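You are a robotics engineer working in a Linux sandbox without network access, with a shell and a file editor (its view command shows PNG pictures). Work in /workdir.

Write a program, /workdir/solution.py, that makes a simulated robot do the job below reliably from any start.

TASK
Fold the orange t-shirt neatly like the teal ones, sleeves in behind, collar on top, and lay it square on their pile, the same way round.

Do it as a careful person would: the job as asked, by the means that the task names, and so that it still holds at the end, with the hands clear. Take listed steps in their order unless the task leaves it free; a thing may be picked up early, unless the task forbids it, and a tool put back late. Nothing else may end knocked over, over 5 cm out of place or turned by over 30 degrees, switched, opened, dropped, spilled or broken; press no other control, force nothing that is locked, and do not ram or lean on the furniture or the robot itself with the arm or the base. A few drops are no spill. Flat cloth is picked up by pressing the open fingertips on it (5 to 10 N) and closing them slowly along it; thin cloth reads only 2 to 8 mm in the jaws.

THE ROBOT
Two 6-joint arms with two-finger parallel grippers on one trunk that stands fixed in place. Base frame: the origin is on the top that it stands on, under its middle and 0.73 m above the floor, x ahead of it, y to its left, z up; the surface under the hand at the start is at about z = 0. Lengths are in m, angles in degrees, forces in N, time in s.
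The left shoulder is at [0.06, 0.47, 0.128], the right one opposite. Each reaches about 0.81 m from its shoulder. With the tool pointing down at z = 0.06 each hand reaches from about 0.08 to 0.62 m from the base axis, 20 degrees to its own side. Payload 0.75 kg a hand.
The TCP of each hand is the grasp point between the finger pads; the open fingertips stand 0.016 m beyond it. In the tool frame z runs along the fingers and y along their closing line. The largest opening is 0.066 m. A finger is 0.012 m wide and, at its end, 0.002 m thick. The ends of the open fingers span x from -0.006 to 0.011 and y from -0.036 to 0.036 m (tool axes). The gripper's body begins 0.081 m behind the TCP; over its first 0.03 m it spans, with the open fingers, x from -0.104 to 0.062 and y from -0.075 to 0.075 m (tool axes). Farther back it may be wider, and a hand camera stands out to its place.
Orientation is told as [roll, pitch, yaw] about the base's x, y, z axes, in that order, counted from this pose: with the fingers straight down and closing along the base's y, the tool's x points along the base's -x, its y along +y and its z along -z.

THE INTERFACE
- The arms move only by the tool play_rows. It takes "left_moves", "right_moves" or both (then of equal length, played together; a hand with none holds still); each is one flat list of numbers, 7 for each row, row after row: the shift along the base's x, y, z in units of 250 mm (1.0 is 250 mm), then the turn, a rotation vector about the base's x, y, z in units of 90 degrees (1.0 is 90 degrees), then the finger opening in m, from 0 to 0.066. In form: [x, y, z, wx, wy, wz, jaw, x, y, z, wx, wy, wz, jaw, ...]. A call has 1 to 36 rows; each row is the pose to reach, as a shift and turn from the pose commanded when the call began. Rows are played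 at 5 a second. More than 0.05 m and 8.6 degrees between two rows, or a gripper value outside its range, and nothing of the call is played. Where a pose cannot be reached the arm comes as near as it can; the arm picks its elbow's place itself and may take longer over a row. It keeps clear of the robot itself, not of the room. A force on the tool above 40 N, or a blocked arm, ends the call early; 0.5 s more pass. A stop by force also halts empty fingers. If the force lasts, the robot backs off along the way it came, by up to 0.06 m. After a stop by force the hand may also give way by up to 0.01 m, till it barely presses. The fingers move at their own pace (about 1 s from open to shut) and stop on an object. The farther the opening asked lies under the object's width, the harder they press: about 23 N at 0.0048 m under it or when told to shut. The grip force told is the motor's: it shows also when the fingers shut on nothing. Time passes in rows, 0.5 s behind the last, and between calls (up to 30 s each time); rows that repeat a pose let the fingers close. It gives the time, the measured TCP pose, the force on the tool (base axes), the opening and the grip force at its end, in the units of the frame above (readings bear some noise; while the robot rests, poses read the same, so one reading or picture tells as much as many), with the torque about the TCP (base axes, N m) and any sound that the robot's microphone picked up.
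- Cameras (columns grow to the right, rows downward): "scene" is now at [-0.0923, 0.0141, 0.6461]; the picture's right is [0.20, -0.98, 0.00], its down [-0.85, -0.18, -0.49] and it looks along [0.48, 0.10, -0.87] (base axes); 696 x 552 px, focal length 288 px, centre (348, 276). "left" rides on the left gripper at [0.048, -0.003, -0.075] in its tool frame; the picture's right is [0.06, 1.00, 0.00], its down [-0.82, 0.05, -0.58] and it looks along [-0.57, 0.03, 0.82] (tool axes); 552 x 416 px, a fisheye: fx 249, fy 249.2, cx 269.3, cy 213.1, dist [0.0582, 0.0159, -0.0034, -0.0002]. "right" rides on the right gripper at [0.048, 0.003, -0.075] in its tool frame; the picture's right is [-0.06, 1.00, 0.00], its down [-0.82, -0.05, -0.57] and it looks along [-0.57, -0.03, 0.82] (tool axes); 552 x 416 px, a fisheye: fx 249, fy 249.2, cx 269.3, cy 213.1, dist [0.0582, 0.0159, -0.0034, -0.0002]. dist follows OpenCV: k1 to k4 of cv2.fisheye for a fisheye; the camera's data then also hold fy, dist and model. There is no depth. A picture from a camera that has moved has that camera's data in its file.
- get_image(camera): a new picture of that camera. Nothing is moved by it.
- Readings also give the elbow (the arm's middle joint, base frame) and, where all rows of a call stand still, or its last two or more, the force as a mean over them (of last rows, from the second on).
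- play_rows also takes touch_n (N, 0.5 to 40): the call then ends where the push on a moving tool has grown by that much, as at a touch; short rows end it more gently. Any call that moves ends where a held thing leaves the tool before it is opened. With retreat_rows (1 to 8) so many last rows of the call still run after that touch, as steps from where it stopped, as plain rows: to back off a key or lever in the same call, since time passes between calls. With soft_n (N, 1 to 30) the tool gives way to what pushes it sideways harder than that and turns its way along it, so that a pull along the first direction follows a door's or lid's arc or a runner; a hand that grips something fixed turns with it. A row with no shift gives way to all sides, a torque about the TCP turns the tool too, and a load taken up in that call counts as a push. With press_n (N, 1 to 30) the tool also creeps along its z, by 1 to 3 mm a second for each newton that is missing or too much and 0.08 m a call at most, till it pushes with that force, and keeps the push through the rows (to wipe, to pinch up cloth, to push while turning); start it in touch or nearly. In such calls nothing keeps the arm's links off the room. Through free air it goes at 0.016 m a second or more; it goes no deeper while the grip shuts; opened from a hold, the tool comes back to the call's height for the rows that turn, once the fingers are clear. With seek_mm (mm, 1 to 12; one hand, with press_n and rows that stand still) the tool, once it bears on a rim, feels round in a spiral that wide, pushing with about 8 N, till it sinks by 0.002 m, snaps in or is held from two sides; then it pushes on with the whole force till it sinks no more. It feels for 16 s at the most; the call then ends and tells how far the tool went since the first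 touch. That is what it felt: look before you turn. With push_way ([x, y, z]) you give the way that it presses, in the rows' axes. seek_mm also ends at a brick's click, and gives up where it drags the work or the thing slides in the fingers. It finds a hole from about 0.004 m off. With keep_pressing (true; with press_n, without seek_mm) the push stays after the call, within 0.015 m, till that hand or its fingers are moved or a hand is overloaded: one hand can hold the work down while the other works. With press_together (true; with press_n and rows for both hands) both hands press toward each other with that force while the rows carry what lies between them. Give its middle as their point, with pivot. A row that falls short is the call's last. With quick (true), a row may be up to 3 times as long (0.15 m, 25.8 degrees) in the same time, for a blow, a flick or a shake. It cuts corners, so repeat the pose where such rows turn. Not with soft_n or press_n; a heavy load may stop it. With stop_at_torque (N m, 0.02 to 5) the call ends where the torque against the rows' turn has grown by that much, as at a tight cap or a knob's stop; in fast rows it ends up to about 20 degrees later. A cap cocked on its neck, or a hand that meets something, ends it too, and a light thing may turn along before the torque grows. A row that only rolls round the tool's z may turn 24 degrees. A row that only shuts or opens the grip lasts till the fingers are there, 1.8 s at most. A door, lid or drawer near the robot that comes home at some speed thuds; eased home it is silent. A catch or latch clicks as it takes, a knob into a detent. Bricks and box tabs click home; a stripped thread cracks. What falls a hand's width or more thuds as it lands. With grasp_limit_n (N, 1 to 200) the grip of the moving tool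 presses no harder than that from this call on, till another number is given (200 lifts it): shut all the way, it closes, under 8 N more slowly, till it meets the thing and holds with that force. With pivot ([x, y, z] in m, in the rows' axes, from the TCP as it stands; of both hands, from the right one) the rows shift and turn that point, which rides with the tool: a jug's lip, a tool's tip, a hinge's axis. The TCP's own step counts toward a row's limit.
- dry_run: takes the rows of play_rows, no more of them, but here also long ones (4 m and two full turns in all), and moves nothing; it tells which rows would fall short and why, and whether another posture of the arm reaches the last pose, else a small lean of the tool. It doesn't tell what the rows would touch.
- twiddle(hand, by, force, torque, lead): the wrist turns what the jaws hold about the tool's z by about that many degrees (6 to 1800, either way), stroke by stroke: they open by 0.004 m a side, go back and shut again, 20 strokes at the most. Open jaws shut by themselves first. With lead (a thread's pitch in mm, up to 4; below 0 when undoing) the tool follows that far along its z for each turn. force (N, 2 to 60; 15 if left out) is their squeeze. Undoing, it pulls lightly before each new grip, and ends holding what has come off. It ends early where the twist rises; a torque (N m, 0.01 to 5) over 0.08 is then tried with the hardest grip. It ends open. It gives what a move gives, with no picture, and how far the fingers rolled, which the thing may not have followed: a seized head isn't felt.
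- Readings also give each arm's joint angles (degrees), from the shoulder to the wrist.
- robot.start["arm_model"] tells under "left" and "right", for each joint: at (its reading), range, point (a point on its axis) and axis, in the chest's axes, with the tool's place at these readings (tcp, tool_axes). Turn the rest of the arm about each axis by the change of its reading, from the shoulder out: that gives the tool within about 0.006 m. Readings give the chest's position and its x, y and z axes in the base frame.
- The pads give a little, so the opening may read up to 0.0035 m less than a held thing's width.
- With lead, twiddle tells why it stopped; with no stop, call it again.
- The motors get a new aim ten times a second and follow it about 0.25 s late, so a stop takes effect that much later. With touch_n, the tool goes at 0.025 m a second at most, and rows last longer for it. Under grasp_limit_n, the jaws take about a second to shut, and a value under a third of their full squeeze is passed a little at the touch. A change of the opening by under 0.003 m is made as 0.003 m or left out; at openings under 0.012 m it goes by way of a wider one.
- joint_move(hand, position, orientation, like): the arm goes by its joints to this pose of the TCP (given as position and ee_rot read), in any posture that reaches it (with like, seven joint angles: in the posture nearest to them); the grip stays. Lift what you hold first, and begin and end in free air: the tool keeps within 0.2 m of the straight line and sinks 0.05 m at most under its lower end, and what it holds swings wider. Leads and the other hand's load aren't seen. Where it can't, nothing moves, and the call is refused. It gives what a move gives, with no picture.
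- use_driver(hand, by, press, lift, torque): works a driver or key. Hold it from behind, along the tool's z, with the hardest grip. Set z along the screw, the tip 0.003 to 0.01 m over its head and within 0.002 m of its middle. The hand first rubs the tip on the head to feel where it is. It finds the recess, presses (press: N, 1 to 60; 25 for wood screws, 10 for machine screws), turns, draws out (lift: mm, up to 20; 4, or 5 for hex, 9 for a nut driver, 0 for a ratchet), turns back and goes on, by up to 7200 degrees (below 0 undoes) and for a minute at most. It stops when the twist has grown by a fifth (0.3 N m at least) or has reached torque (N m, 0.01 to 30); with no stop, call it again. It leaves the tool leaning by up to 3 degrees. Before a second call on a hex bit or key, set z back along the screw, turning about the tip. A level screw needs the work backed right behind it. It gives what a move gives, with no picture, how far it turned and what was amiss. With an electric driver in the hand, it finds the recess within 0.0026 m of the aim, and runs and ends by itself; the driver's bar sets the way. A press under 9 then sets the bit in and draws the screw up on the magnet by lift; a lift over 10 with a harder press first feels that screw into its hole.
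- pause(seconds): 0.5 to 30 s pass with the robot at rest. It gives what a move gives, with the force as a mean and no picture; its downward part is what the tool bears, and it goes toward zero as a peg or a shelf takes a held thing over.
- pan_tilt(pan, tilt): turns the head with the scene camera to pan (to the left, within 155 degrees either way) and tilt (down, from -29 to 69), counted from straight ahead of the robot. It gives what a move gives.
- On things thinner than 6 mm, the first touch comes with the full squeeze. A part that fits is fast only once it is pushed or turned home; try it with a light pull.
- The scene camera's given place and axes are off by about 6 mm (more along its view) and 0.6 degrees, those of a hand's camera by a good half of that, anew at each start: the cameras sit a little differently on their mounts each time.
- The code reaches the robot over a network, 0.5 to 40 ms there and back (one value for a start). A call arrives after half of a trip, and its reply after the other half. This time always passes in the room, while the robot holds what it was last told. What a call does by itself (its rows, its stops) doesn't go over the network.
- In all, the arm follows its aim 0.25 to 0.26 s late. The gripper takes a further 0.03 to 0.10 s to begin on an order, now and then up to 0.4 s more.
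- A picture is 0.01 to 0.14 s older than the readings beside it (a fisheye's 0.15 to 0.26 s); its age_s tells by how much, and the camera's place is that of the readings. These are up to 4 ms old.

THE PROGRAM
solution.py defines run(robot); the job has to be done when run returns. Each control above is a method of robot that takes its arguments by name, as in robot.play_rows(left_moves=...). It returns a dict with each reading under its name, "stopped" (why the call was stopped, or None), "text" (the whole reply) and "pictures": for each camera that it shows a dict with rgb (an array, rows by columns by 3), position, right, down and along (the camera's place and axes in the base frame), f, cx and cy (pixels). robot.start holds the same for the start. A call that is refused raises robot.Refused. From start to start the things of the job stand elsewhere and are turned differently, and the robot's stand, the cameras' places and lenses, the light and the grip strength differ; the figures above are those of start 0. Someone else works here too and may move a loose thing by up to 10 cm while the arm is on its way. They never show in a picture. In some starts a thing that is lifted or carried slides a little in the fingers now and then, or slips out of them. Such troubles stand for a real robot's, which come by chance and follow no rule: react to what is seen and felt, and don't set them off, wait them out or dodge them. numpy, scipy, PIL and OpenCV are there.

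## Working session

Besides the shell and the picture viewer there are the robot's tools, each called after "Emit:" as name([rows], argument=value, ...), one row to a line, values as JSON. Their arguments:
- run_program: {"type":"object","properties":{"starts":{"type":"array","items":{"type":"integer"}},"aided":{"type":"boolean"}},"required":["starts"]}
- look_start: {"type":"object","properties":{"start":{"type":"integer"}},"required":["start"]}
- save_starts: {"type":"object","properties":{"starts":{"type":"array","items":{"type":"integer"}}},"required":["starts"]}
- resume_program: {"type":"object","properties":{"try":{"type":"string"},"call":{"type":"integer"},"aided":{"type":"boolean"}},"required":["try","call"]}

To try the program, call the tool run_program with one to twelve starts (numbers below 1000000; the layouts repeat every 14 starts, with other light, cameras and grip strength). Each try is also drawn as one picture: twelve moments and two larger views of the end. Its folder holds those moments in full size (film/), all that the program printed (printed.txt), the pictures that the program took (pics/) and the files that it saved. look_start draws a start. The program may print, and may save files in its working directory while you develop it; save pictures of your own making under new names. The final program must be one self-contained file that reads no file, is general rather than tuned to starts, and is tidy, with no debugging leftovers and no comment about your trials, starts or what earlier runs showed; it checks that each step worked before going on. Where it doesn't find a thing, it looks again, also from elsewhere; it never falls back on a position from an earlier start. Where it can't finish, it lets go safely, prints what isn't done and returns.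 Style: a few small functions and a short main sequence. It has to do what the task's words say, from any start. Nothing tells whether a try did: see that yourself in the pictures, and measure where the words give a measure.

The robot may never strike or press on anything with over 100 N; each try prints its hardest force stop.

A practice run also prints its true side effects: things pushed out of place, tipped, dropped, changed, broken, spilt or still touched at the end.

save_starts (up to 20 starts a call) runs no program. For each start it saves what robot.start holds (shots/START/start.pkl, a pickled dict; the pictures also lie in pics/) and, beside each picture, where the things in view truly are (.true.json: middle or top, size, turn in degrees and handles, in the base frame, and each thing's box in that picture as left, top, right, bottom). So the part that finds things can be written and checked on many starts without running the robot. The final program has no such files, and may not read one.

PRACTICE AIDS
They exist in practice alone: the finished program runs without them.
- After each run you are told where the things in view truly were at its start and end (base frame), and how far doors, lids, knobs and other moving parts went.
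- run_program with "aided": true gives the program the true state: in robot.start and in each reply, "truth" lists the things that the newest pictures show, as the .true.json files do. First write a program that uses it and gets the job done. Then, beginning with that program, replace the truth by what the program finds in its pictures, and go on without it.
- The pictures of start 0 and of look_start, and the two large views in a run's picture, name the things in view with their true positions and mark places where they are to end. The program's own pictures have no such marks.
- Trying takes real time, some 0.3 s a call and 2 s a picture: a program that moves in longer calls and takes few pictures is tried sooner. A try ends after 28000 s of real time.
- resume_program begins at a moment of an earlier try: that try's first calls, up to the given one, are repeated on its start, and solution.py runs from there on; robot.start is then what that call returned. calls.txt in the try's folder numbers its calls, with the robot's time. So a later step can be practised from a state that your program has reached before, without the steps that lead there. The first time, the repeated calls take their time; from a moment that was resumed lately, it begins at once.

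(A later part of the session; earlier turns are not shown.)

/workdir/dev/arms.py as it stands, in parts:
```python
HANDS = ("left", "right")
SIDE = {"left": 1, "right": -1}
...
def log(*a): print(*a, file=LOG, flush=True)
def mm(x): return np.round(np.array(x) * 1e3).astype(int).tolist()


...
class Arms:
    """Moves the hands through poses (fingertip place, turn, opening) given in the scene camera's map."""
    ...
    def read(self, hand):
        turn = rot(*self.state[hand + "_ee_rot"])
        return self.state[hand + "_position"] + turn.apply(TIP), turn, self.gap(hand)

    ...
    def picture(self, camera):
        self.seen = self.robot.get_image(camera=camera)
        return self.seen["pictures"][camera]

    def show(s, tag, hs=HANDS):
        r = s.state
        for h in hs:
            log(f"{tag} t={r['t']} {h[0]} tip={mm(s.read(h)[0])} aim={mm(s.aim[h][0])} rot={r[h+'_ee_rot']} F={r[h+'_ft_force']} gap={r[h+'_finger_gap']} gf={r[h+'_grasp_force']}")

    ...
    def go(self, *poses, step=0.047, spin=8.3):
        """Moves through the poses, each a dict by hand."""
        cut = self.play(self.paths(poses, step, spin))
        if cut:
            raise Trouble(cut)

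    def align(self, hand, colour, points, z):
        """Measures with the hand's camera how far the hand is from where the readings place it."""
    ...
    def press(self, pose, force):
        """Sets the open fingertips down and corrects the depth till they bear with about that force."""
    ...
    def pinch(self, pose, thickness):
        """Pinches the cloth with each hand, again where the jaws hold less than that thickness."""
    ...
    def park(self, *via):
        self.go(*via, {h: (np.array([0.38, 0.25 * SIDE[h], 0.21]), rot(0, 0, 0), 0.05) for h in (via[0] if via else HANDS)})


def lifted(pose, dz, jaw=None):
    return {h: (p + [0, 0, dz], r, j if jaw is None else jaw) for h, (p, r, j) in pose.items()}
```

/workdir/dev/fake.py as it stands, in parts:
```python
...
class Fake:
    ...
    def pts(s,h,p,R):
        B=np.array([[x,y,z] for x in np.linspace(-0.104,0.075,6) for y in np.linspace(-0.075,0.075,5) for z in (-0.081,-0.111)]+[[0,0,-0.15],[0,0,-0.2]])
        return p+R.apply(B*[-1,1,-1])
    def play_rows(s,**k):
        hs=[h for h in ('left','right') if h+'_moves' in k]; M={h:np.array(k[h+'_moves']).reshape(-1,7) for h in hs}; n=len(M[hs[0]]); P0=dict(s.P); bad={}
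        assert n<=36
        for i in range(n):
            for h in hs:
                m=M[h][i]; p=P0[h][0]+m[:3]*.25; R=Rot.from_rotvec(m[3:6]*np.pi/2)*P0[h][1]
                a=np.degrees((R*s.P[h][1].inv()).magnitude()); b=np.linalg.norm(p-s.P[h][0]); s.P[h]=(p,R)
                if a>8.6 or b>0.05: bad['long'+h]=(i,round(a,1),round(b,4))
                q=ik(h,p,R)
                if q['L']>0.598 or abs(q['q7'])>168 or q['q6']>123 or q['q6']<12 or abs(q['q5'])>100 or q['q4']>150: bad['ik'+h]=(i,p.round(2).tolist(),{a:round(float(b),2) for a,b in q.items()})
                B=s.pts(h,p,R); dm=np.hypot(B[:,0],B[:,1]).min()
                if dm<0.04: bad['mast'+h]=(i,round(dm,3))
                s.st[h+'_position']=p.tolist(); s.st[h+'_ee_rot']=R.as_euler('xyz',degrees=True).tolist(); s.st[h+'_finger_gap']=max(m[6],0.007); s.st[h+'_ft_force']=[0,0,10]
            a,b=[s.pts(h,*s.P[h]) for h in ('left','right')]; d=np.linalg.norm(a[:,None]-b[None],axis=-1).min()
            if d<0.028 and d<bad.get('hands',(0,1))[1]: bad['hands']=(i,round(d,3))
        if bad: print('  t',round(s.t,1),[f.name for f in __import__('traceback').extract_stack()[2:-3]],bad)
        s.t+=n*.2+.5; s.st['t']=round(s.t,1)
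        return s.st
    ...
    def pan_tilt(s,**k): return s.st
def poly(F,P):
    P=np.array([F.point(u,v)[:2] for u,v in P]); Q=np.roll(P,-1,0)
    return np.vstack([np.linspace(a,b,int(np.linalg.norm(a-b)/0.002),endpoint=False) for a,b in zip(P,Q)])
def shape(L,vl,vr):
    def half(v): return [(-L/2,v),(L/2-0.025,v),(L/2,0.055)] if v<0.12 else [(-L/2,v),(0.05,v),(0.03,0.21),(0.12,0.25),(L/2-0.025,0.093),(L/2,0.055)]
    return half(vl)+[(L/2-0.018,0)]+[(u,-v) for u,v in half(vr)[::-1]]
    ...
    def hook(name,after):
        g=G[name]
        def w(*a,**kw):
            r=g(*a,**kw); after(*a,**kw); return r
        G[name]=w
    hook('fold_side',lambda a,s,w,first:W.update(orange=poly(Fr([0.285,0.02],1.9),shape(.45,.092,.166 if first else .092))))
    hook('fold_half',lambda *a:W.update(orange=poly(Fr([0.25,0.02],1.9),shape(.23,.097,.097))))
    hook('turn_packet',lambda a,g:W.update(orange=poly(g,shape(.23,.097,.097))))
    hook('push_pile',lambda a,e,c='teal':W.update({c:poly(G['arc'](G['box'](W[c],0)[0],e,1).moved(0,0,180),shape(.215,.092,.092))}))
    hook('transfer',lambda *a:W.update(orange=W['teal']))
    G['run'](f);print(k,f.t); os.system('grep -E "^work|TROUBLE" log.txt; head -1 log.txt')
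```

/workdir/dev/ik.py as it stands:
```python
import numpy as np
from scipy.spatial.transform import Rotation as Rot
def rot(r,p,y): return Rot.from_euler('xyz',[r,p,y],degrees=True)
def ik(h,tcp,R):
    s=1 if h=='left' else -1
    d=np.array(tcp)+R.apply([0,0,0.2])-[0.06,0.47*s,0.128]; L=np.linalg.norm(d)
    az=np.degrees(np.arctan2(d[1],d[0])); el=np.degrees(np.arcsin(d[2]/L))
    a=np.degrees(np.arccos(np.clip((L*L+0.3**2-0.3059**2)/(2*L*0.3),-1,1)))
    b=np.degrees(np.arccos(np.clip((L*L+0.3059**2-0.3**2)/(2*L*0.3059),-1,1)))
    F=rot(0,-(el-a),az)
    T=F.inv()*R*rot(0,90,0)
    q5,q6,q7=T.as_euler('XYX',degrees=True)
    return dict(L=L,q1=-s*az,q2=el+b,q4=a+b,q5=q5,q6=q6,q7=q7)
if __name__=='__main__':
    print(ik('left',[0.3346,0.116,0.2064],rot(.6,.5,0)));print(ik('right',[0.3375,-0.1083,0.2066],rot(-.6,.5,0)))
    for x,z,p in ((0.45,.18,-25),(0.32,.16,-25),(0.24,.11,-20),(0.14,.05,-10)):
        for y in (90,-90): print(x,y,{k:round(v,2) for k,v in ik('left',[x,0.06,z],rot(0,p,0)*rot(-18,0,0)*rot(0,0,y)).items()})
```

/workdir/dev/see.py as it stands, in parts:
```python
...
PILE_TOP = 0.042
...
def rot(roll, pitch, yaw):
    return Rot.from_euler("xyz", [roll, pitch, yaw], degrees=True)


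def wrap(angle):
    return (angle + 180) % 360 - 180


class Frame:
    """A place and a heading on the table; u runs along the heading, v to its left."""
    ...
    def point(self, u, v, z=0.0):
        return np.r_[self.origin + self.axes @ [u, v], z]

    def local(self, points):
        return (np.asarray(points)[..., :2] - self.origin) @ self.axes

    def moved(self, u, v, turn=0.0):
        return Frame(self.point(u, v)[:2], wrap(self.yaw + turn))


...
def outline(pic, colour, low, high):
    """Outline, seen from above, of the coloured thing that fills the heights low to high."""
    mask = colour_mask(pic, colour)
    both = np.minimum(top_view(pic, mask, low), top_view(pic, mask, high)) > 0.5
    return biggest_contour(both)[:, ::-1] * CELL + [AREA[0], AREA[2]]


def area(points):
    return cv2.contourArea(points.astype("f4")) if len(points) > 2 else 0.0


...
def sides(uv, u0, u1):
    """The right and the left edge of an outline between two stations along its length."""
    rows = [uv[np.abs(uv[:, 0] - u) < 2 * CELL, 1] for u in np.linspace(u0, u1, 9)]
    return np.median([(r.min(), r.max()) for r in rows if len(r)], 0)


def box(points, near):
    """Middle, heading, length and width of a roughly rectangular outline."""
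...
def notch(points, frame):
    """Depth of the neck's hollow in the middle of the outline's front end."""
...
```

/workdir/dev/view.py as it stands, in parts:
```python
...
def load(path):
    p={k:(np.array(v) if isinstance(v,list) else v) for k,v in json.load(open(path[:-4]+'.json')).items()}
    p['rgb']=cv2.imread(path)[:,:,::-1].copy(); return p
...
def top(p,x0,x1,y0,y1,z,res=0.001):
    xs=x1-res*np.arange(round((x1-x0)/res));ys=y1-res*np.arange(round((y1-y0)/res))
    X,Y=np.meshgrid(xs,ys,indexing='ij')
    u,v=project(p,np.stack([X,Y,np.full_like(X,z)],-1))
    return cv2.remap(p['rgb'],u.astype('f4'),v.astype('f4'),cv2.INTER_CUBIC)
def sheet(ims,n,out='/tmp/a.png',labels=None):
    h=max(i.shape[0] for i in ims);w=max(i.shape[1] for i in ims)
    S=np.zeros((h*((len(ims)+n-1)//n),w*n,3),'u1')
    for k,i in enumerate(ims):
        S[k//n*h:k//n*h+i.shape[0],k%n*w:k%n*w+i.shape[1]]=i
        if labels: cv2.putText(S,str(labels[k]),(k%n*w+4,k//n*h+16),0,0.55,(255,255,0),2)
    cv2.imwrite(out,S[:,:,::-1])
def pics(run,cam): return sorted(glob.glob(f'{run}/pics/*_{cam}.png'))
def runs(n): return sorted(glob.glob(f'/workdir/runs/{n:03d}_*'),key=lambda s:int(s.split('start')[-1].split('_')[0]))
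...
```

```bash
cd /workdir && cp dev/steps.py dev/steps_012.py && cat > dev/steps.py <<'E'

FLAT, STRIP, PACKET = ("orange", 0.002, 0.005), ("orange", 0.002, 0.01), ("orange", 0.004, 0.025)
PILE, LAID = ("teal", 0.02, 0.036), ("orange", 0.046, 0.066)


def tlog(arms):
    for t in arms.seen.get('truth', []):
        if 'orange' in t['name']: log('   truth orange', mm(t['centre']), 'corners', mm(t['corners']), 'own', mm(t['own_corners']), 'neck', mm(t['neck']), 'top', t['top_z'])
        elif 'teal' in t['name']: log('   truth teal', mm(t['centre']), t['yaw'])


def see(arms, thing, tag=''):
    points = outline(arms.picture("scene"), *thing)
    b = box(points, 0)
    log('see', tag, thing[0], arms.state['t'], mm(b[0].origin), round(b[0].yaw, 1), mm(b[1:]), 'fill', round(area(points) / b[1] / b[2], 3), 'notch', mm(notch(points, b[0])), mm(notch(points, b[0].moved(0, 0, 180))))
    tlog(arms)
    return (points, *b)


def fold_side(arms, side, width, first, taper):
    points, frame, length, _ = see(arms, FLAT, 'side')
    right, left = sides(frame.local(points), 0.03 - length / 2, 0.2 - length / 2 if first else length / 2 - 0.08)
    v = (left + right) / 2 + side * (width / 2 + 0.002) if first else (left if side < 0 else right) + side * width
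    line = frame.moved(-length / 2, v - side * taper, side * np.degrees(taper / (length - 0.065)))
    far, near = HANDS[::side]
    drag = max(0.005, 0.105 - side * line.point(length / 2, 0)[1]) if first else 0.005

    def pose(out, z, jaw=0, roll=0, taut=0.004):
        return {far: (line.point(length - 0.065 + taut, side * out, z), rot(0, 0, line.yaw) * rot(-side * roll, 0, 0) * rot(0, -35, 0), jaw),
                near: (line.point(0.05 - taut, side * out, z), rot(0, 0, line.yaw) * rot(0, 15, 0), jaw)}

    hover = pose(0, 0.05, 0.048, taut=0)
    aside = {far: lifted(hover, 0.06)[far], near: (line.point(0.07, -side * 0.21, 0.11), *hover[near][1:])}
    arms.go(aside, hover)
    for hand in HANDS:
        arms.align(hand, "orange", points, 0.003 if first else 0.005)
    arms.pinch(pose(0, -0.009, 0.048, taut=0), 0.0028)
    arms.go(pose(-0.02, 0.035), pose(-0.085, 0.135, roll=7), pose(-0.135, 0.178, roll=10),
            pose(-0.09, 0.125, roll=10), pose(-0.045, 0.06, roll=7), pose(-0.005, 0.025), pose(drag, 0.015), step=0.028)
    arms.show('down')
    arms.go(pose(drag, 0.015, 0.03))
    up = pose(drag - 0.015, 0.08, 0.03)
    arms.park(up, lifted(aside, 0.03))


def abreast(frame, u, z, jaw=0, pitch=0, half=0.064, lean=27):
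    """Both hands side by side across the frame, closing along its length."""
    return {h: (frame.point(u, s * half, z), rot(0, 0, frame.yaw) * rot(0, pitch, 0) * rot(-s * lean, 0, 0) * rot(0, 0, -s * 90), jaw)
            for h, s in SIDE.items()}


def fold_half(arms, R, H, D):
    points, frame, length, _ = see(arms, STRIP, 'strip')
    ridge = frame.moved(length / 2 - R, 0)
    arms.go(abreast(ridge, 0, 0.13, 0.05, half=0.11), abreast(ridge, 0, 0.055, 0.05))
    for hand in HANDS:
        arms.align(hand, "orange", points, 0.007)
    arms.pinch(abreast(ridge, 0, -0.007, 0.05), 0.005)
    k = dict(half=0.065)
    end = 0.14 - ridge.origin[0]
    arms.go(abreast(ridge, 0.03, 0.06, **k), abreast(ridge, D - 0.04, H - 0.02, pitch=-5, **k), abreast(ridge, D, H, pitch=-10, **k),
            abreast(ridge, end + 0.13, H, pitch=-10, **k), abreast(ridge, end + 0.06, 0.085, pitch=-5, **k), abreast(ridge, end + 0.015, 0.04, **k), abreast(ridge, end, 0.022, **k), step=0.03)
    arms.show('down')
    arms.go(abreast(ridge, end, 0.022, 0.03, **k))
    arms.park(abreast(ridge, end + 0.02, 0.1, 0.03), abreast(ridge, end + 0.13, 0.17, 0.04, half=0.12))


def turn_packet(arms, goal):
    points, frame, _, _ = see(arms, PACKET, 'packet')
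    turn = (goal.yaw - frame.yaw) % 360 + 6

    def pose(t, z):
        shift = np.clip(1.6 * t - 0.1, 0, 1)
        return {"right": (np.r_[frame.origin + shift * (goal.origin - frame.origin), z], rot(0, 0, t * turn - 45), 0.066)}

    arms.go(pose(0, 0.13), pose(0, 0.07))
    arms.align("right", "orange", points, 0.012)
    z = arms.press(pose(0, 0.002), 8)["right"][0][2]
    arms.go(*[pose(t, z) for t in np.linspace(0.125, 1, 8)], step=0.03, spin=7.6)
    arms.show('turned', ["right"])
    arms.park(pose(1, 0.08), pose(0.8, 0.15))


def push_pile(arms, thing, goal):
    points, frame, _, _ = see(arms, thing, 'push')
    shift, turn = goal.origin - frame.origin, wrap(goal.yaw - frame.yaw)
    du, dv = frame.moved(0, 0, turn / 2).local(goal.origin)
    way = np.sign(dv)
    u = np.clip((way * 0.006 * np.radians(turn) - 0.094 * du) / abs(dv), -0.04, 0.04)
    u = max(u, 0.255 - frame.point(0, -way * 0.125)[0])
    lean = 8 if thing is PILE else 18
    log('  push u', mm(u), 'du dv', mm([du, dv]), 'turn', turn, 'goal', mm(goal.origin), goal.yaw)

    def pose(t, back, z):
        f = Frame(frame.origin + t * shift, frame.yaw + t * turn)
        return {"left": (f.point(u, -way * (0.098 + back), z), rot(0, 0, f.yaw) * rot(way * lean, 0, 0) * rot(0, 0, way * 90), 0.066)}

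    arms.go(pose(0, 0.03, 0.16), pose(0, 0.03, 0.09))
    arms.align("left", thing[0], points, thing[2] - 0.008)
    arms.press(pose(0, 0.03, -0.005), 7)
    z = arms.read("left")[0][2] + (0.005 if way < 0 else 0.011)
    arms.go(pose(0, 0.03, z + 0.004), pose(0, 0.01, z), pose(0.25, 0, z), step=0.024)
    arms.show('pushing', ['left'])
    arms.go(pose(0.6, 0, z), step=0.024)
    arms.show('pushing', ['left'])
    arms.go(pose(1, 0, z), step=0.024)
    arms.show('pushed', ['left'])
    arms.park(pose(1, 0.025, z + 0.015), pose(1, 0.03, 0.14))


def work_place(pile):
    straight = pile.origin[0] + (pile.origin[1] - 0.12) * np.tan(np.radians(pile.yaw / 2))
    spare = 0.15 * (pile.origin[1] - 0.12) - 0.01
    return Frame([np.clip(0.34, straight - spare, straight + spare), 0.12], 0)


def transfer(arms, H):
    _, pile, pl, pw = see(arms, PILE, 'work')
    points, K, L, W = see(arms, PACKET, 'staged')
    uv = K.local(points)
    edges = [uv[np.abs(uv[:, 1] - v) < 0.008, 0].max() for v in (0.064, -0.064)]
    e = min(edges) - 0.014
    log('  edges', mm(edges))
    T = PILE_TOP
    arms.go(abreast(K, e, 0.15, 0.052, half=0.11), abreast(K, e, 0.065, 0.052))
    for hand in HANDS: arms.align(hand, "orange", points, 0.014)
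    arms.pinch(abreast(K, e, -0.007, 0.052), 0.0045)
    def P(f, u, z, jaw=0, p=0): return abreast(f, u, z, jaw, p, half=0.065)
    back = 0.075 + (H - 0.12) * 1.2
    arms.go(P(K, e - 0.015, 0.055), P(K, e - back, H), step=0.03)
    arms.go(P(pile, 0.01 - back, H), step=0.028); arms.picture('scene'); tlog(arms)
    arms.go(P(pile, 0.0, H + 0.01, p=15), P(pile, 0.05, T + 0.05, p=15), P(pile, e - 0.015, T + 0.025, p=15), step=0.025)
    arms.show('laid')
    _, F, l, w = see(arms, LAID, 'held')
    du, dv = pile.local(F.origin)
    log('  offset', mm([du, dv]), round(F.yaw - pile.yaw, 1))
    u = e - 0.015 + np.clip(-du, 0, 0.04)
    arms.go(P(pile, u, T + 0.02, p=15), P(pile, u, T + 0.02, 0.035, 15), step=0.02)
    arms.park(P(pile, u + 0.015, T + 0.08, 0.035, 15), abreast(pile, 0.06, 0.19, 0.04, half=0.12))


def layout(robot):
    c = [t for t in robot.start['truth'] if 'teal' in t['name']][0]['centre']
    T = [(311,426),(305,400),(283,381),(388,432),(268,300),(330,392),(298,426),(286,418),(354,435),(312,388),(342,417),(365,432),(311,400),(356,444)]
    return int(np.argmin([np.hypot(a - c[0] * 1e3, b - c[1] * 1e3) for a, b in T]))


def run(robot):
    arms = Arms(robot); k = layout(robot)
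    R, H, D = [(0.212, 0.135, 0.2), (0.212, 0.12, 0.2), (0.22, 0.145, 0.21)][k % 3]
    HT = (0.12, 0.15)[k % 2]
    W, taper = [(0.17, 0.009), (0.165, 0.006)][k // 2 % 2]
    log(k, R, H, D, HT, W, taper)
    try:
        robot.pan_tilt(pan=14, tilt=60)
        arms.park()
        _, home, _, width = see(arms, PILE, 'home')
        fold_side(arms, 1, W, True, taper)
        fold_side(arms, -1, W, False, taper * 1.3)
        fold_half(arms, R, H, D)
        work = work_place(home)
        stage = work.moved(-0.09, -0.27, 180)
        log('work', mm(work.origin), work.yaw, 'stage', mm(stage.origin))
        turn_packet(arms, stage)
        push_pile(arms, PILE, work)
        transfer(arms, HT)
        push_pile(arms, LAID, home)
        see(arms, LAID, 'end')
    except (Trouble, robot.Refused) as e:
        log('TROUBLE', e); print('TROUBLE', e)
E
python3 - <<'E'
s=open('/workdir/dev/fake.py').read()
s=s.replace("""lambda a,s,w,first:W""","""lambda a,s,w,first,*_:W""")
s=s.replace("""hook('push_pile',lambda a,e,c='teal':W.update({c:poly(G['arc'](G['box'](W[c],0)[0],e,1).moved(0,0,180),shape(.215,.092,.092))}))""","""hook('push_pile',lambda a,c,e:W.update({c[0]:poly(e.moved(0,0,180),shape(.215,.092,.092))}))""")
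s=s.replace("""                B=s.pts(h,p,R);""","""                if np.hypot(p[0]-0.06,abs(p[1])-0.47)<0.185: bad['base'+h]=(i,p.round(3).tolist())
                B=s.pts(h,p,R);""")
s=s.replace('grep -E "^work|TROUBLE"','grep -E "^work|TROUBLE|push u"')
open('/workdir/dev/fake.py','w').write(s)
E
cat dev/see.py dev/arms.py dev/steps.py > solution.py && python3 dev/fake.py 0 1 2 3 4 5 6 7 8 9 10 11 12 13 2>&1 | cut -c1-220
```

```text
work [296, 120] 0 stage [206, -150]
  push u -17 du dv [35, -304] turn 18.99981238331651 goal [296, 120] 0
  push u 5 du dv [-36, 304] turn -18.999812476385443 goal [311, 426] -18.99981238331651
0 0.212 0.135 0.2 0.12 0.17 0.009
work [340, 120] 0 stage [250, -150]
  push u 14 du dv [-17, -282] turn -21.0 goal [340, 120] 0
  push u 2 du dv [17, 282] turn 20.99981238331651 goal [305, 400] 21.0
1 0.212 0.12 0.2 0.15 0.17 0.009
work [299, 120] 0 stage [209, -150]
  push u -13 du dv [29, -260] turn 6.0 goal [299, 120] 0
  push u 8 du dv [-30, 260] turn -6.000000093068934 goal [284, 381] -6.0
2 0.22 0.145 0.21 0.12 0.165 0.006
work [371, 120] 0 stage [281, -150]
  push u 13 du dv [-37, -310] turn -6.999999906931066 goal [371, 120] 0
  push u -9 du dv [36, 310] turn 6.999812290247576 goal [389, 432] 6.999999906931066
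3 0.212 0.135 0.2 0.15 0.165 0.006
work [322, 120] 0 stage [232, -150]
  push u 35 du dv [17, -187] turn -22.999811474785474 goal [322, 120] 0
  push u 21 du dv [-17, 187] turn 22.999623858101984 goal [268, 300] 22.999811474785474
4 0.212 0.12 0.2 0.12 0.17 0.009
work [340, 120] 0 stage [250, -150]
  push u 10 du dv [-17, -272] turn -10.999999906931066 goal [340, 120] 0
  push u -1 du dv [16, 272] turn 10.999812290247576 goal [331, 392] 10.999999906931066
5 0.22 0.145 0.21 0.15 0.17 0.009
work [340, 120] 0 stage [250, -150]
  push u 4 du dv [4, -309] turn -13.999999906931066 goal [340, 120] 0
  push u 6 du dv [-4, 309] turn 13.999812290247576 goal [299, 426] 13.999999906931066
6 0.212 0.135 0.2 0.12 0.165 0.006
work [321, 120] 0 stage [231, -150]
  push u -11 du dv [35, -298] turn 0.00018761668349043248 goal [321, 120] 0
  push u 11 du dv [-35, 298] turn -0.00018770975242432542 goal [287, 418] -0.00018761668349043248
7 0.212 0.12 0.2 0.15 0.165 0.006
work [340, 120] 0 stage [250, -150]
  push u 0 du dv [-4, -315] turn 4.0 goal [340, 120] 0
  push u -2 du dv [3, 315] turn -4.00018761668349 goal [355, 435] -4.0
8 0.22 0.145 0.21 0.12 0.17 0.009
work [329, 120] 0 stage [239, -150]
  push u -13 du dv [30, -267] turn 6.0 goal [329, 120] 0
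  push u 8 du dv [-31, 267] turn -6.000000093068934 goal [313, 388] -6.0
9 0.212 0.135 0.2 0.15 0.17 0.009
work [340, 120] 0 stage [250, -150]
  push u 10 du dv [-23, -296] turn -8.0 goal [340, 120] 0
  push u -4 du dv [23, 296] turn 7.99981238331651 goal [343, 417] 8.0
10 0.212 0.12 0.2 0.12 0.165 0.006
work [340, 120] 0 stage [250, -150]
  push u -12 du dv [21, -312] turn 17.0 goal [340, 120] 0
  push u 1 du dv [-21, 312] turn -17.00018761668349 goal [365, 432] -17.0
11 0.22 0.145 0.21 0.15 0.165 0.006
work [299, 120] 0 stage [209, -150]
  push u -17 du dv [32, -278] turn 17.999999906931095 goal [299, 120] 0
  push u 4 du dv [-32, 278] turn -18.00000000000003 goal [311, 400] -17.999999906931095
12 0.212 0.135 0.2 0.12 0.17 0.009
work [340, 120] 0 stage [250, -150]
  push u -15 du dv [32, -323] turn 17.0 goal [340, 120] 0
  push u 4 du dv [-32, 323] turn -17.00018761668349 goal [356, 444] -17.0
13 0.212 0.12 0.2 0.15 0.17 0.009
0 110.10000000000002
1 110.50000000000003
2 109.5
3 110.70000000000003
4 109.49999999999999
5 110.70000000000005
6 109.90000000000003
7 111.30000000000003
8 110.30000000000001
9 110.30000000000003
10 109.30000000000003
11 111.50000000000004
12 109.70000000000002
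13 111.10000000000004
```

Emit:
run_program(starts=[42,43,44,45,46,47,48,49,50,53,54,55], aided=true)

```text
start 42: the program ran to its end; ended at 128 s after 74 calls; force stops 0; side effects: none; picture: runs/014_start42/film.png
truly, at the start (base frame, m): orange t-shirt middle [0.291, 0.0, 0.002], its own corners (two of the hem, then the upper outer ends) [[0.054, 0.159, 0.002], [0.065, -0.174, 0.002], [0.415, -0.248, 0.003], [0.397, 0.256, 0.003]], the middle of its top edge [0.494, 0.007, 0.002], 100% lying open; folded teal t-shirt middle [0.311, 0.426, 0.031], turned 71.0 degrees; folded teal t-shirt middle [0.313, 0.42, 0.01], turned 69.0 degrees
truly, at the end (base frame, m): orange t-shirt middle [0.296, 0.399, 0.057], its own corners (two of the hem, then the upper outer ends) [[0.2, 0.386, 0.03], [0.241, 0.372, 0.045], [0.28, 0.364, 0.067], [0.223, 0.443, 0.043]], the middle of its top edge [0.196, 0.428, 0.043], 23% lying open; folded teal t-shirt middle [0.306, 0.445, 0.031], turned 56.0 degrees; folded teal t-shirt middle [0.299, 0.424, 0.01], turned 70.0 degrees

start 43: the program ran to its end; ended at 142 s after 82 calls; force stops 0; side effects: none; picture: runs/014_start43/film.png
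truly, at the start (base frame, m): orange t-shirt middle [0.291, 0.0, 0.002], its own corners (two of the hem, then the upper outer ends) [[0.054, 0.159, 0.002], [0.065, -0.174, 0.002], [0.415, -0.248, 0.003], [0.397, 0.256, 0.003]], the middle of its top edge [0.494, 0.007, 0.002], 100% lying open; folded teal t-shirt middle [0.305, 0.4, 0.031], turned 111.0 degrees; folded teal t-shirt middle [0.307, 0.396, 0.01], turned 108.0 degrees
truly, at the end (base frame, m): orange t-shirt middle [0.343, 0.406, 0.057], its own corners (two of the hem, then the upper outer ends) [[0.378, 0.35, 0.043], [0.251, 0.342, 0.05], [0.292, 0.364, 0.063], [0.269, 0.424, 0.043]], the middle of its top edge [0.228, 0.406, 0.033], 28% lying open; folded teal t-shirt middle [0.357, 0.418, 0.031], turned 83.0 degrees; folded teal t-shirt middle [0.35, 0.395, 0.01], turned 92.0 degrees

start 44: the program ran to its end; ended at 129 s after 73 calls; force stops 0; side effects: none; picture: runs/014_start44/film.png
truly, at the start (base frame, m): orange t-shirt middle [0.291, 0.0, 0.002], its own corners (two of the hem, then the upper outer ends) [[0.054, 0.159, 0.002], [0.065, -0.174, 0.002], [0.415, -0.248, 0.003], [0.397, 0.256, 0.003]], the middle of its top edge [0.494, 0.007, 0.002], 100% lying open; folded teal t-shirt middle [0.283, 0.381, 0.031], turned 84.0 degrees; folded teal t-shirt middle [0.285, 0.383, 0.01], turned 81.0 degrees
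truly, at the end (base frame, m): orange t-shirt middle [0.299, 0.351, 0.053], its own corners (two of the hem, then the upper outer ends) [[0.215, 0.296, 0.046], [0.227, 0.363, 0.052], [0.228, 0.342, 0.053], [0.256, 0.403, 0.059]], the middle of its top edge [0.177, 0.35, 0.043], 30% lying open; folded teal t-shirt middle [0.294, 0.368, 0.031], turned 76.0 degrees; folded teal t-shirt middle [0.292, 0.369, 0.01], turned 79.0 degrees

start 45: the program ran to its end; ended at 127 s after 72 calls; force stops 0; side effects: none; picture: runs/014_start45/film.png
truly, at the start (base frame, m): orange t-shirt middle [0.291, 0.0, 0.002], its own corners (two of the hem, then the upper outer ends) [[0.054, 0.159, 0.002], [0.065, -0.174, 0.002], [0.415, -0.248, 0.003], [0.397, 0.256, 0.003]], the middle of its top edge [0.494, 0.007, 0.002], 100% lying open; folded teal t-shirt middle [0.388, 0.432, 0.031], turned 97.0 degrees; folded teal t-shirt middle [0.388, 0.424, 0.01], turned 94.0 degrees
truly, at the end (base frame, m): orange t-shirt middle [0.387, 0.406, 0.055], its own corners (two of the hem, then the upper outer ends) [[0.3, 0.333, 0.052], [0.29, 0.387, 0.046], [0.331, 0.382, 0.061], [0.378, 0.386, 0.074]], the middle of its top edge [0.277, 0.401, 0.059], 28% lying open; folded teal t-shirt middle [0.382, 0.422, 0.031], turned 96.0 degrees; folded teal t-shirt middle [0.38, 0.41, 0.01], turned 95.0 degrees

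start 46: the program ran to its end; ended at 130 s after 75 calls; force stops 0; side effects: crew pile was pushed out of place; picture: runs/014_start46/film.png
truly, at the start (base frame, m): orange t-shirt middle [0.291, -0.1, 0.002], its own corners (two of the hem, then the upper outer ends) [[0.054, 0.059, 0.002], [0.065, -0.274, 0.002], [0.415, -0.348, 0.003], [0.397, 0.156, 0.003]], the middle of its top edge [0.494, -0.093, 0.002], 100% lying open; folded teal t-shirt middle [0.268, 0.3, 0.031], turned 113.0 degrees; folded teal t-shirt middle [0.271, 0.298, 0.01], turned 110.0 degrees
truly, at the end (base frame, m): orange t-shirt middle [0.252, 0.309, 0.055], its own corners (two of the hem, then the upper outer ends) [[0.208, 0.189, 0.047], [0.263, 0.246, 0.043], [0.235, 0.25, 0.068], [0.217, 0.235, 0.052]], the middle of its top edge [0.148, 0.266, 0.04], 25% lying open; folded teal t-shirt middle [0.27, 0.266, 0.031], turned 100.0 degrees; folded teal t-shirt middle [0.269, 0.346, 0.01], turned 99.0 degrees; clothes peg middle [0.39, 0.56, 0.005], turned 110.0 degrees; clothes peg middle [0.31, 0.58, 0.005], turned 55.0 degrees; clothes peg middle [0.22, 0.56, 0.005], turned 165.0 degrees

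start 47: the program ran to its end; ended at 140 s after 72 calls; force stops 0; side effects: none; picture: runs/014_start47/film.png
truly, at the start (base frame, m): orange t-shirt middle [0.291, 0.0, 0.002], its own corners (two of the hem, then the upper outer ends) [[0.054, 0.159, 0.002], [0.065, -0.174, 0.002], [0.415, -0.248, 0.003], [0.397, 0.256, 0.003]], the middle of its top edge [0.494, 0.007, 0.002], 100% lying open; folded teal t-shirt middle [0.33, 0.392, 0.031], turned 101.0 degrees; folded teal t-shirt middle [0.331, 0.382, 0.01], turned 99.0 degrees
truly, at the end (base frame, m): orange t-shirt middle [0.341, 0.378, 0.055], its own corners (two of the hem, then the upper outer ends) [[0.262, 0.29, 0.046], [0.269, 0.371, 0.058], [0.308, 0.326, 0.053], [0.262, 0.386, 0.062]], the middle of its top edge [0.228, 0.361, 0.043], 28% lying open; folded teal t-shirt middle [0.334, 0.383, 0.031], turned 98.0 degrees; folded teal t-shirt middle [0.332, 0.375, 0.01], turned 98.0 degrees

start 48: the program ran to its end; ended at 125 s after 70 calls; force stops 0; side effects: none; picture: runs/014_start48/film.png
truly, at the start (base frame, m): orange t-shirt middle [0.291, 0.0, 0.002], its own corners (two of the hem, then the upper outer ends) [[0.054, 0.159, 0.002], [0.065, -0.174, 0.002], [0.415, -0.248, 0.003], [0.397, 0.256, 0.003]], the middle of its top edge [0.494, 0.007, 0.002], 100% lying open; folded teal t-shirt middle [0.298, 0.426, 0.031], turned 104.0 degrees; folded teal t-shirt middle [0.299, 0.417, 0.01], turned 101.0 degrees
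truly, at the end (base frame, m): orange t-shirt middle [0.314, 0.361, 0.051], its own corners (two of the hem, then the upper outer ends) [[0.253, 0.292, 0.022], [0.249, 0.311, 0.053], [0.285, 0.307, 0.055], [0.283, 0.324, 0.057]], the middle of its top edge [0.21, 0.312, 0.048], 26% lying open; folded teal t-shirt middle [0.297, 0.412, 0.031], turned 91.0 degrees; folded teal t-shirt middle [0.297, 0.396, 0.01], turned 93.0 degrees

start 49: the program ran to its end; ended at 123 s after 70 calls; force stops 0; side effects: none; picture: runs/014_start49/film.png
truly, at the start (base frame, m): orange t-shirt middle [0.291, 0.0, 0.002], its own corners (two of the hem, then the upper outer ends) [[0.054, 0.159, 0.002], [0.065, -0.174, 0.002], [0.415, -0.248, 0.003], [0.397, 0.256, 0.003]], the middle of its top edge [0.494, 0.007, 0.002], 100% lying open; folded teal t-shirt middle [0.286, 0.418, 0.031], turned 90.0 degrees; folded teal t-shirt middle [0.287, 0.416, 0.01], turned 88.0 degrees
truly, at the end (base frame, m): orange t-shirt middle [0.301, 0.408, 0.059], its own corners (two of the hem, then the upper outer ends) [[0.227, 0.336, 0.043], [0.251, 0.391, 0.052], [0.254, 0.394, 0.07], [0.266, 0.458, 0.043]], the middle of its top edge [0.197, 0.39, 0.043], 26% lying open; folded teal t-shirt middle [0.296, 0.414, 0.031], turned 87.0 degrees; folded teal t-shirt middle [0.296, 0.416, 0.01], turned 88.0 degrees

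start 50: the program ran to its end; ended at 122 s after 71 calls; force stops 0; side effects: none; picture: runs/014_start50/film.png
truly, at the start (base frame, m): orange t-shirt middle [0.291, 0.0, 0.002], its own corners (two of the hem, then the upper outer ends) [[0.054, 0.159, 0.002], [0.065, -0.174, 0.002], [0.415, -0.248, 0.003], [0.397, 0.256, 0.003]], the middle of its top edge [0.494, 0.007, 0.002], 100% lying open; folded teal t-shirt middle [0.354, 0.435, 0.031], turned 86.0 degrees; folded teal t-shirt middle [0.355, 0.435, 0.01], turned 84.0 degrees
truly, at the end (base frame, m): orange t-shirt middle [0.366, 0.402, 0.053], its own corners (two of the hem, then the upper outer ends) [[0.303, 0.358, 0.028], [0.305, 0.404, 0.052], [0.318, 0.373, 0.056], [0.311, 0.458, 0.043]], the middle of its top edge [0.238, 0.394, 0.041], 28% lying open; folded teal t-shirt middle [0.36, 0.437, 0.031], turned 69.0 degrees; folded teal t-shirt middle [0.359, 0.424, 0.01], turned 81.0 degrees

start 53: the program ran to its end; ended at 134 s after 77 calls; force stops 0; side effects: none; picture: runs/014_start53/film.png
truly, at the start (base frame, m): orange t-shirt middle [0.291, 0.0, 0.002], its own corners (two of the hem, then the upper outer ends) [[0.054, 0.159, 0.002], [0.065, -0.174, 0.002], [0.415, -0.248, 0.003], [0.397, 0.256, 0.003]], the middle of its top edge [0.494, 0.007, 0.002], 100% lying open; folded teal t-shirt middle [0.365, 0.432, 0.031], turned 73.0 degrees; folded teal t-shirt middle [0.366, 0.427, 0.01], turned 70.0 degrees
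truly, at the end (base frame, m): orange t-shirt middle [0.379, 0.373, 0.057], its own corners (two of the hem, then the upper outer ends) [[0.288, 0.384, 0.046], [0.312, 0.372, 0.043], [0.32, 0.365, 0.061], [0.33, 0.388, 0.06]], the middle of its top edge [0.268, 0.407, 0.043], 27% lying open; folded teal t-shirt middle [0.376, 0.39, 0.031], turned 62.0 degrees; folded teal t-shirt middle [0.378, 0.384, 0.01], turned 65.0 degrees

start 54: the program ran to its end; ended at 130 s after 77 calls; force stops 0; side effects: none; picture: runs/014_start54/film.png
truly, at the start (base frame, m): orange t-shirt middle [0.291, 0.0, 0.002], its own corners (two of the hem, then the upper outer ends) [[0.054, 0.159, 0.002], [0.065, -0.174, 0.002], [0.415, -0.248, 0.003], [0.397, 0.256, 0.003]], the middle of its top edge [0.494, 0.007, 0.002], 100% lying open; folded teal t-shirt middle [0.311, 0.4, 0.031], turned 72.0 degrees; folded teal t-shirt middle [0.313, 0.395, 0.01], turned 70.0 degrees
truly, at the end (base frame, m): orange t-shirt middle [0.337, 0.356, 0.057], its own corners (two of the hem, then the upper outer ends) [[0.26, 0.312, 0.043], [0.282, 0.325, 0.055], [0.267, 0.345, 0.053], [0.318, 0.425, 0.046]], the middle of its top edge [0.224, 0.412, 0.043], 29% lying open; folded teal t-shirt middle [0.332, 0.369, 0.031], turned 67.0 degrees; folded teal t-shirt middle [0.331, 0.368, 0.01], turned 68.0 degrees

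start 55: the program ran to its end; ended at 127 s after 71 calls; force stops 0; side effects: none; picture: runs/014_start55/film.png
truly, at the start (base frame, m): orange t-shirt middle [0.291, 0.0, 0.002], its own corners (two of the hem, then the upper outer ends) [[0.054, 0.159, 0.002], [0.065, -0.174, 0.002], [0.415, -0.248, 0.003], [0.397, 0.256, 0.003]], the middle of its top edge [0.494, 0.007, 0.002], 100% lying open; folded teal t-shirt middle [0.356, 0.444, 0.031], turned 73.0 degrees; folded teal t-shirt middle [0.358, 0.44, 0.01], turned 70.0 degrees
truly, at the end (base frame, m): orange t-shirt middle [0.382, 0.421, 0.06], its own corners (two of the hem, then the upper outer ends) [[0.282, 0.442, 0.046], [0.317, 0.416, 0.043], [0.318, 0.401, 0.065], [0.369, 0.482, 0.043]], the middle of its top edge [0.28, 0.461, 0.043], 25% lying open; folded teal t-shirt middle [0.378, 0.423, 0.031], turned 63.0 degrees; folded teal t-shirt middle [0.378, 0.407, 0.01], turned 64.0 degrees
```

```bash
cd /workdir; cat > dev/stages.py <<'E'
import sys; sys.path.insert(0,'/workdir/dev')
from view import *
import re
def stage_pics(r):
    """scene pictures with the tags of the log's see lines"""
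    return pics(r,'scene')
def crop(path,c,z,half=0.17,res=0.0015): return top(load(path),c[0]-half,c[0]+half,c[1]-half,c[1]+half,z,res)
if __name__=='__main__':
    n=int(sys.argv[1]); a,b=int(sys.argv[2]),int(sys.argv[3]); ims=[];lab=[]
    for r in runs(n)[a:b]:
        P=pics(r,'scene'); k=r.split('start')[1]; L=open(r+'/log.txt').read()
        def c(tag,i=0):
            m=re.findall(r'see '+tag+r' \w+ [\d.]+ \[(-?\d+), (-?\d+)\]',L); return np.array(m[i],float)/1e3
        for i,cc,z,h,res in ((4,c('strip'),0.008,0.25,0.0022),(5,c('packet'),0.015,0.17,0.0015),(8,c('staged'),0.015,0.17,0.0015),(9,c('work')-[0.1,0],0.05,0.25,0.0022),(10,c('work'),0.055,0.17,0.0015),(11,c('work'),0.055,0.17,0.0015)):
            ims.append(crop(P[i],cc,z,h,res)); lab.append(k+':'+os.path.basename(P[i])[:3])
    sheet(ims,6,labels=lab,out=sys.argv[4] if len(sys.argv)>4 else '/tmp/a.png')
E
python3 dev/stages.py 14 0 6; python3 dev/stages.py 14 6 12 /tmp/b.png; for r in runs/014_*; do echo "== $r"; head -1 $r/log.txt; grep -E "^see (strip|packet|work|staged|held|push orange)|offset|edges|FAIL|!!" $r/log.txt | cut -c1-110; done
```

```text
== runs/014_start42
0 0.212 0.135 0.2 0.12 0.17 0.009
see strip orange 35.8 [287, 16] 5.0 [429, 161] fill 0.971 notch 7 1
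see packet orange 62.1 [219, 15] 12.9 [208, 174] fill 0.91 notch 4 -2
see work teal 92.0 [293, 136] 3.4 [216, 177] fill 0.93 notch -2 9
see staged orange 92.0 [216, -159] 1.6 [222, 170] fill 0.925 notch 2 8
  edges [111, 108]
see held orange 107.4 [294, 120] 11.2 [228, 171] fill 0.905 notch 4 8
  offset [-1, -16] 7.7
see push orange 112.9 [288, 118] 9.5 [215, 171] fill 0.917 notch 5 8
== runs/014_start43
1 0.212 0.12 0.2 0.15 0.17 0.009
see strip orange 37.1 [291, 19] -1.5 [441, 163] fill 0.957 notch 13 1
see packet orange 66.0 [224, 17] -4.5 [220, 182] fill 0.915 notch 10 -2
see work teal 95.5 [345, 102] -2.3 [215, 180] fill 0.944 notch 0 5
see staged orange 95.5 [242, -148] -8.1 [240, 183] fill 0.902 notch 1 9
  edges [103, 121]
see held orange 120.1 [328, 117] 0.6 [259, 189] fill 0.87 notch -4 8
  offset [-18, 14] 2.9
see push orange 125.9 [334, 117] 0.1 [252, 194] fill 0.857 notch 4 8
== runs/014_start44
2 0.22 0.145 0.21 0.12 0.165 0.006
see strip orange 37.3 [263, 26] 3.6 [428, 173] fill 0.98 notch 8 0
see packet orange 65.5 [222, 27] 4.8 [228, 187] fill 0.917 notch 4 -2
see work teal 95.2 [288, 129] 4.3 [214, 176] fill 0.936 notch -1 6
see staged orange 95.2 [201, -142] 0.2 [238, 184] fill 0.933 notch 2 6
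  edges [119, 119]
see held orange 109.6 [282, 117] 8.5 [247, 193] fill 0.919 notch -1 2
  offset [-7, -12] 4.2
see push orange 115.0 [281, 118] 9.3 [243, 192] fill 0.921 notch 3 7
== runs/014_start45
3 0.212 0.135 0.2 0.15 0.165 0.006
see strip orange 35.8 [271, 36] 1.6 [425, 173] fill 0.962 notch 11 -2
see packet orange 58.7 [221, 34] 2.0 [210, 189] fill 0.918 notch 9 -3
see work teal 90.2 [378, 132] 1.7 [211, 173] fill 0.943 notch -1 6
see staged orange 90.2 [284, -148] -6.7 [223, 189] fill 0.914 notch 2 11
  edges [107, 112]
see held orange 106.2 [366, 116] 1.7 [227, 196] fill 0.881 notch 3 11
  offset [-13, -15] -0.1
see push orange 111.5 [371, 118] 7.6 [218, 193] fill 0.916 notch 6 11
== runs/014_start46
4 0.212 0.12 0.2 0.12 0.17 0.009
see strip orange 40.4 [284, 25] 4.4 [437, 167] fill 0.97 notch 12 0
see packet orange 64.7 [216, 21] 6.6 [212, 178] fill 0.917 notch 13 -3
see work teal 92.9 [319, 175] 9.5 [234, 276] fill 0.832 notch -18 13
see staged orange 92.9 [234, -158] -2.1 [225, 177] fill 0.925 notch 4 11
  edges [112, 113]
see held orange 109.5 [317, 169] 12.1 [233, 183] fill 0.908 notch -2 6
  offset [-3, -5] 2.6
see push orange 115.0 [306, 165] 14.5 [213, 182] fill 0.934 notch 0 8
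  ALIGN FAILED
== runs/014_start47
5 0.22 0.145 0.21 0.15 0.17 0.009
see strip orange 41.6 [267, 21] 1.9 [438, 168] fill 0.967 notch 14 -2
see packet orange 65.7 [212, 18] 1.4 [226, 173] fill 0.929 notch 13 -1
see work teal 95.3 [348, 125] 2.8 [213, 177] fill 0.936 notch 0 7
see staged orange 95.3 [237, -152] 2.4 [239, 172] fill 0.938 notch 3 12
  edges [115, 120]
see held orange 115.5 [343, 114] 4.1 [239, 185] fill 0.906 notch -1 9
  offset [-6, -10] 1.4
see push orange 125.4 [342, 114] 7.5 [231, 182] fill 0.939 notch 2 9
== runs/014_start48
6 0.212 0.135 0.2 0.12 0.165 0.006
see strip orange 36.8 [273, 18] 1.0 [429, 176] fill 0.962 notch 11 1
see packet orange 59.1 [215, 17] 1.0 [213, 189] fill 0.91 notch 13 -2
see work teal 88.7 [348, 119] 4.6 [213, 176] fill 0.937 notch -1 7
see staged orange 88.7 [255, -147] -2.6 [225, 188] fill 0.919 notch 0 12
  edges [111, 113]
see held orange 103.9 [344, 115] 4.3 [234, 183] fill 0.937 notch 0 9
  offset [-4, -4] -0.3
see push orange 109.2 [343, 114] 5.3 [232, 181] fill 0.936 notch 5 7
== runs/014_start49
7 0.212 0.12 0.2 0.15 0.165 0.006
see strip orange 35.9 [284, 17] -0.0 [436, 178] fill 0.974 notch 8 0
see packet orange 55.0 [217, 24] 1.1 [211, 183] fill 0.931 notch 11 -3
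see work teal 86.8 [307, 114] 0.8 [218, 180] fill 0.928 notch 0 10
see staged orange 86.8 [229, -162] 2.3 [231, 181] fill 0.935 notch -1 10
  edges [112, 115]
see held orange 103.2 [297, 109] 5.4 [222, 183] fill 0.911 notch -1 3
  offset [-10, -5] 4.6
see push orange 108.6 [302, 109] 4.2 [228, 184] fill 0.91 notch 5 2
== runs/014_start50
8 0.22 0.145 0.21 0.12 0.17 0.009
see strip orange 38.1 [272, 13] 1.6 [430, 174] fill 0.958 notch 15 1
see packet orange 57.8 [217, 18] 4.1 [232, 178] fill 0.932 notch 11 -2
see work teal 86.0 [337, 131] 2.1 [214, 175] fill 0.931 notch -1 8
see staged orange 86.0 [238, -148] 0.2 [244, 176] fill 0.934 notch 2 11
  edges [116, 122]
see held orange 101.2 [320, 123] 2.3 [245, 176] fill 0.943 notch 0 4
  offset [-17, -7] 0.2
see push orange 107.1 [326, 122] 4.7 [244, 178] fill 0.936 notch 1 5
== runs/014_start53
11 0.22 0.145 0.21 0.15 0.165 0.006
see strip orange 35.3 [290, 12] 1.2 [429, 166] fill 0.976 notch 12 -1
  ALIGN FAILED
see packet orange 66.4 [223, 17] 3.0 [217, 173] fill 0.932 notch 12 -2
see work teal 97.5 [319, 132] -4.0 [212, 175] fill 0.937 notch -2 7
see staged orange 97.5 [245, -166] -2.8 [233, 172] fill 0.928 notch -1 11
  edges [112, 116]
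see held orange 113.9 [307, 118] 1.6 [237, 175] fill 0.898 notch -1 5
  offset [-11, -15] 5.6
see push orange 119.3 [310, 119] 4.7 [228, 175] fill 0.934 notch 2 11
== runs/014_start54
12 0.212 0.135 0.2 0.12 0.17 0.009
see strip orange 38.1 [267, 23] 2.3 [430, 176] fill 0.95 notch 10 1
see packet orange 65.1 [215, 24] 6.7 [227, 185] fill 0.931 notch 11 0
see work teal 94.9 [285, 138] 3.2 [214, 176] fill 0.93 notch -1 9
see staged orange 94.9 [205, -142] -4.0 [243, 182] fill 0.93 notch 4 10
  edges [114, 122]
see held orange 111.5 [271, 129] 3.3 [233, 194] fill 0.933 notch 1 6
  offset [-14, -8] 0.1
see push orange 116.8 [276, 128] 5.7 [231, 193] fill 0.931 notch 4 7
== runs/014_start55
13 0.212 0.12 0.2 0.15 0.17 0.009
see strip orange 40.3 [280, 25] 2.3 [431, 160] fill 0.965 notch 10 -1
see packet orange 59.4 [213, 21] 3.2 [216, 168] fill 0.911 notch 11 -4
see work teal 91.4 [336, 127] -0.5 [212, 174] fill 0.94 notch -1 7
see staged orange 91.4 [238, -163] 1.8 [229, 167] fill 0.937 notch -1 10
  edges [114, 112]
see held orange 108.0 [325, 122] 3.2 [232, 165] fill 0.913 notch -4 3
  offset [-12, -5] 3.8
see push orange 113.4 [327, 122] 4.5 [223, 165] fill 0.926 notch 1 6
```

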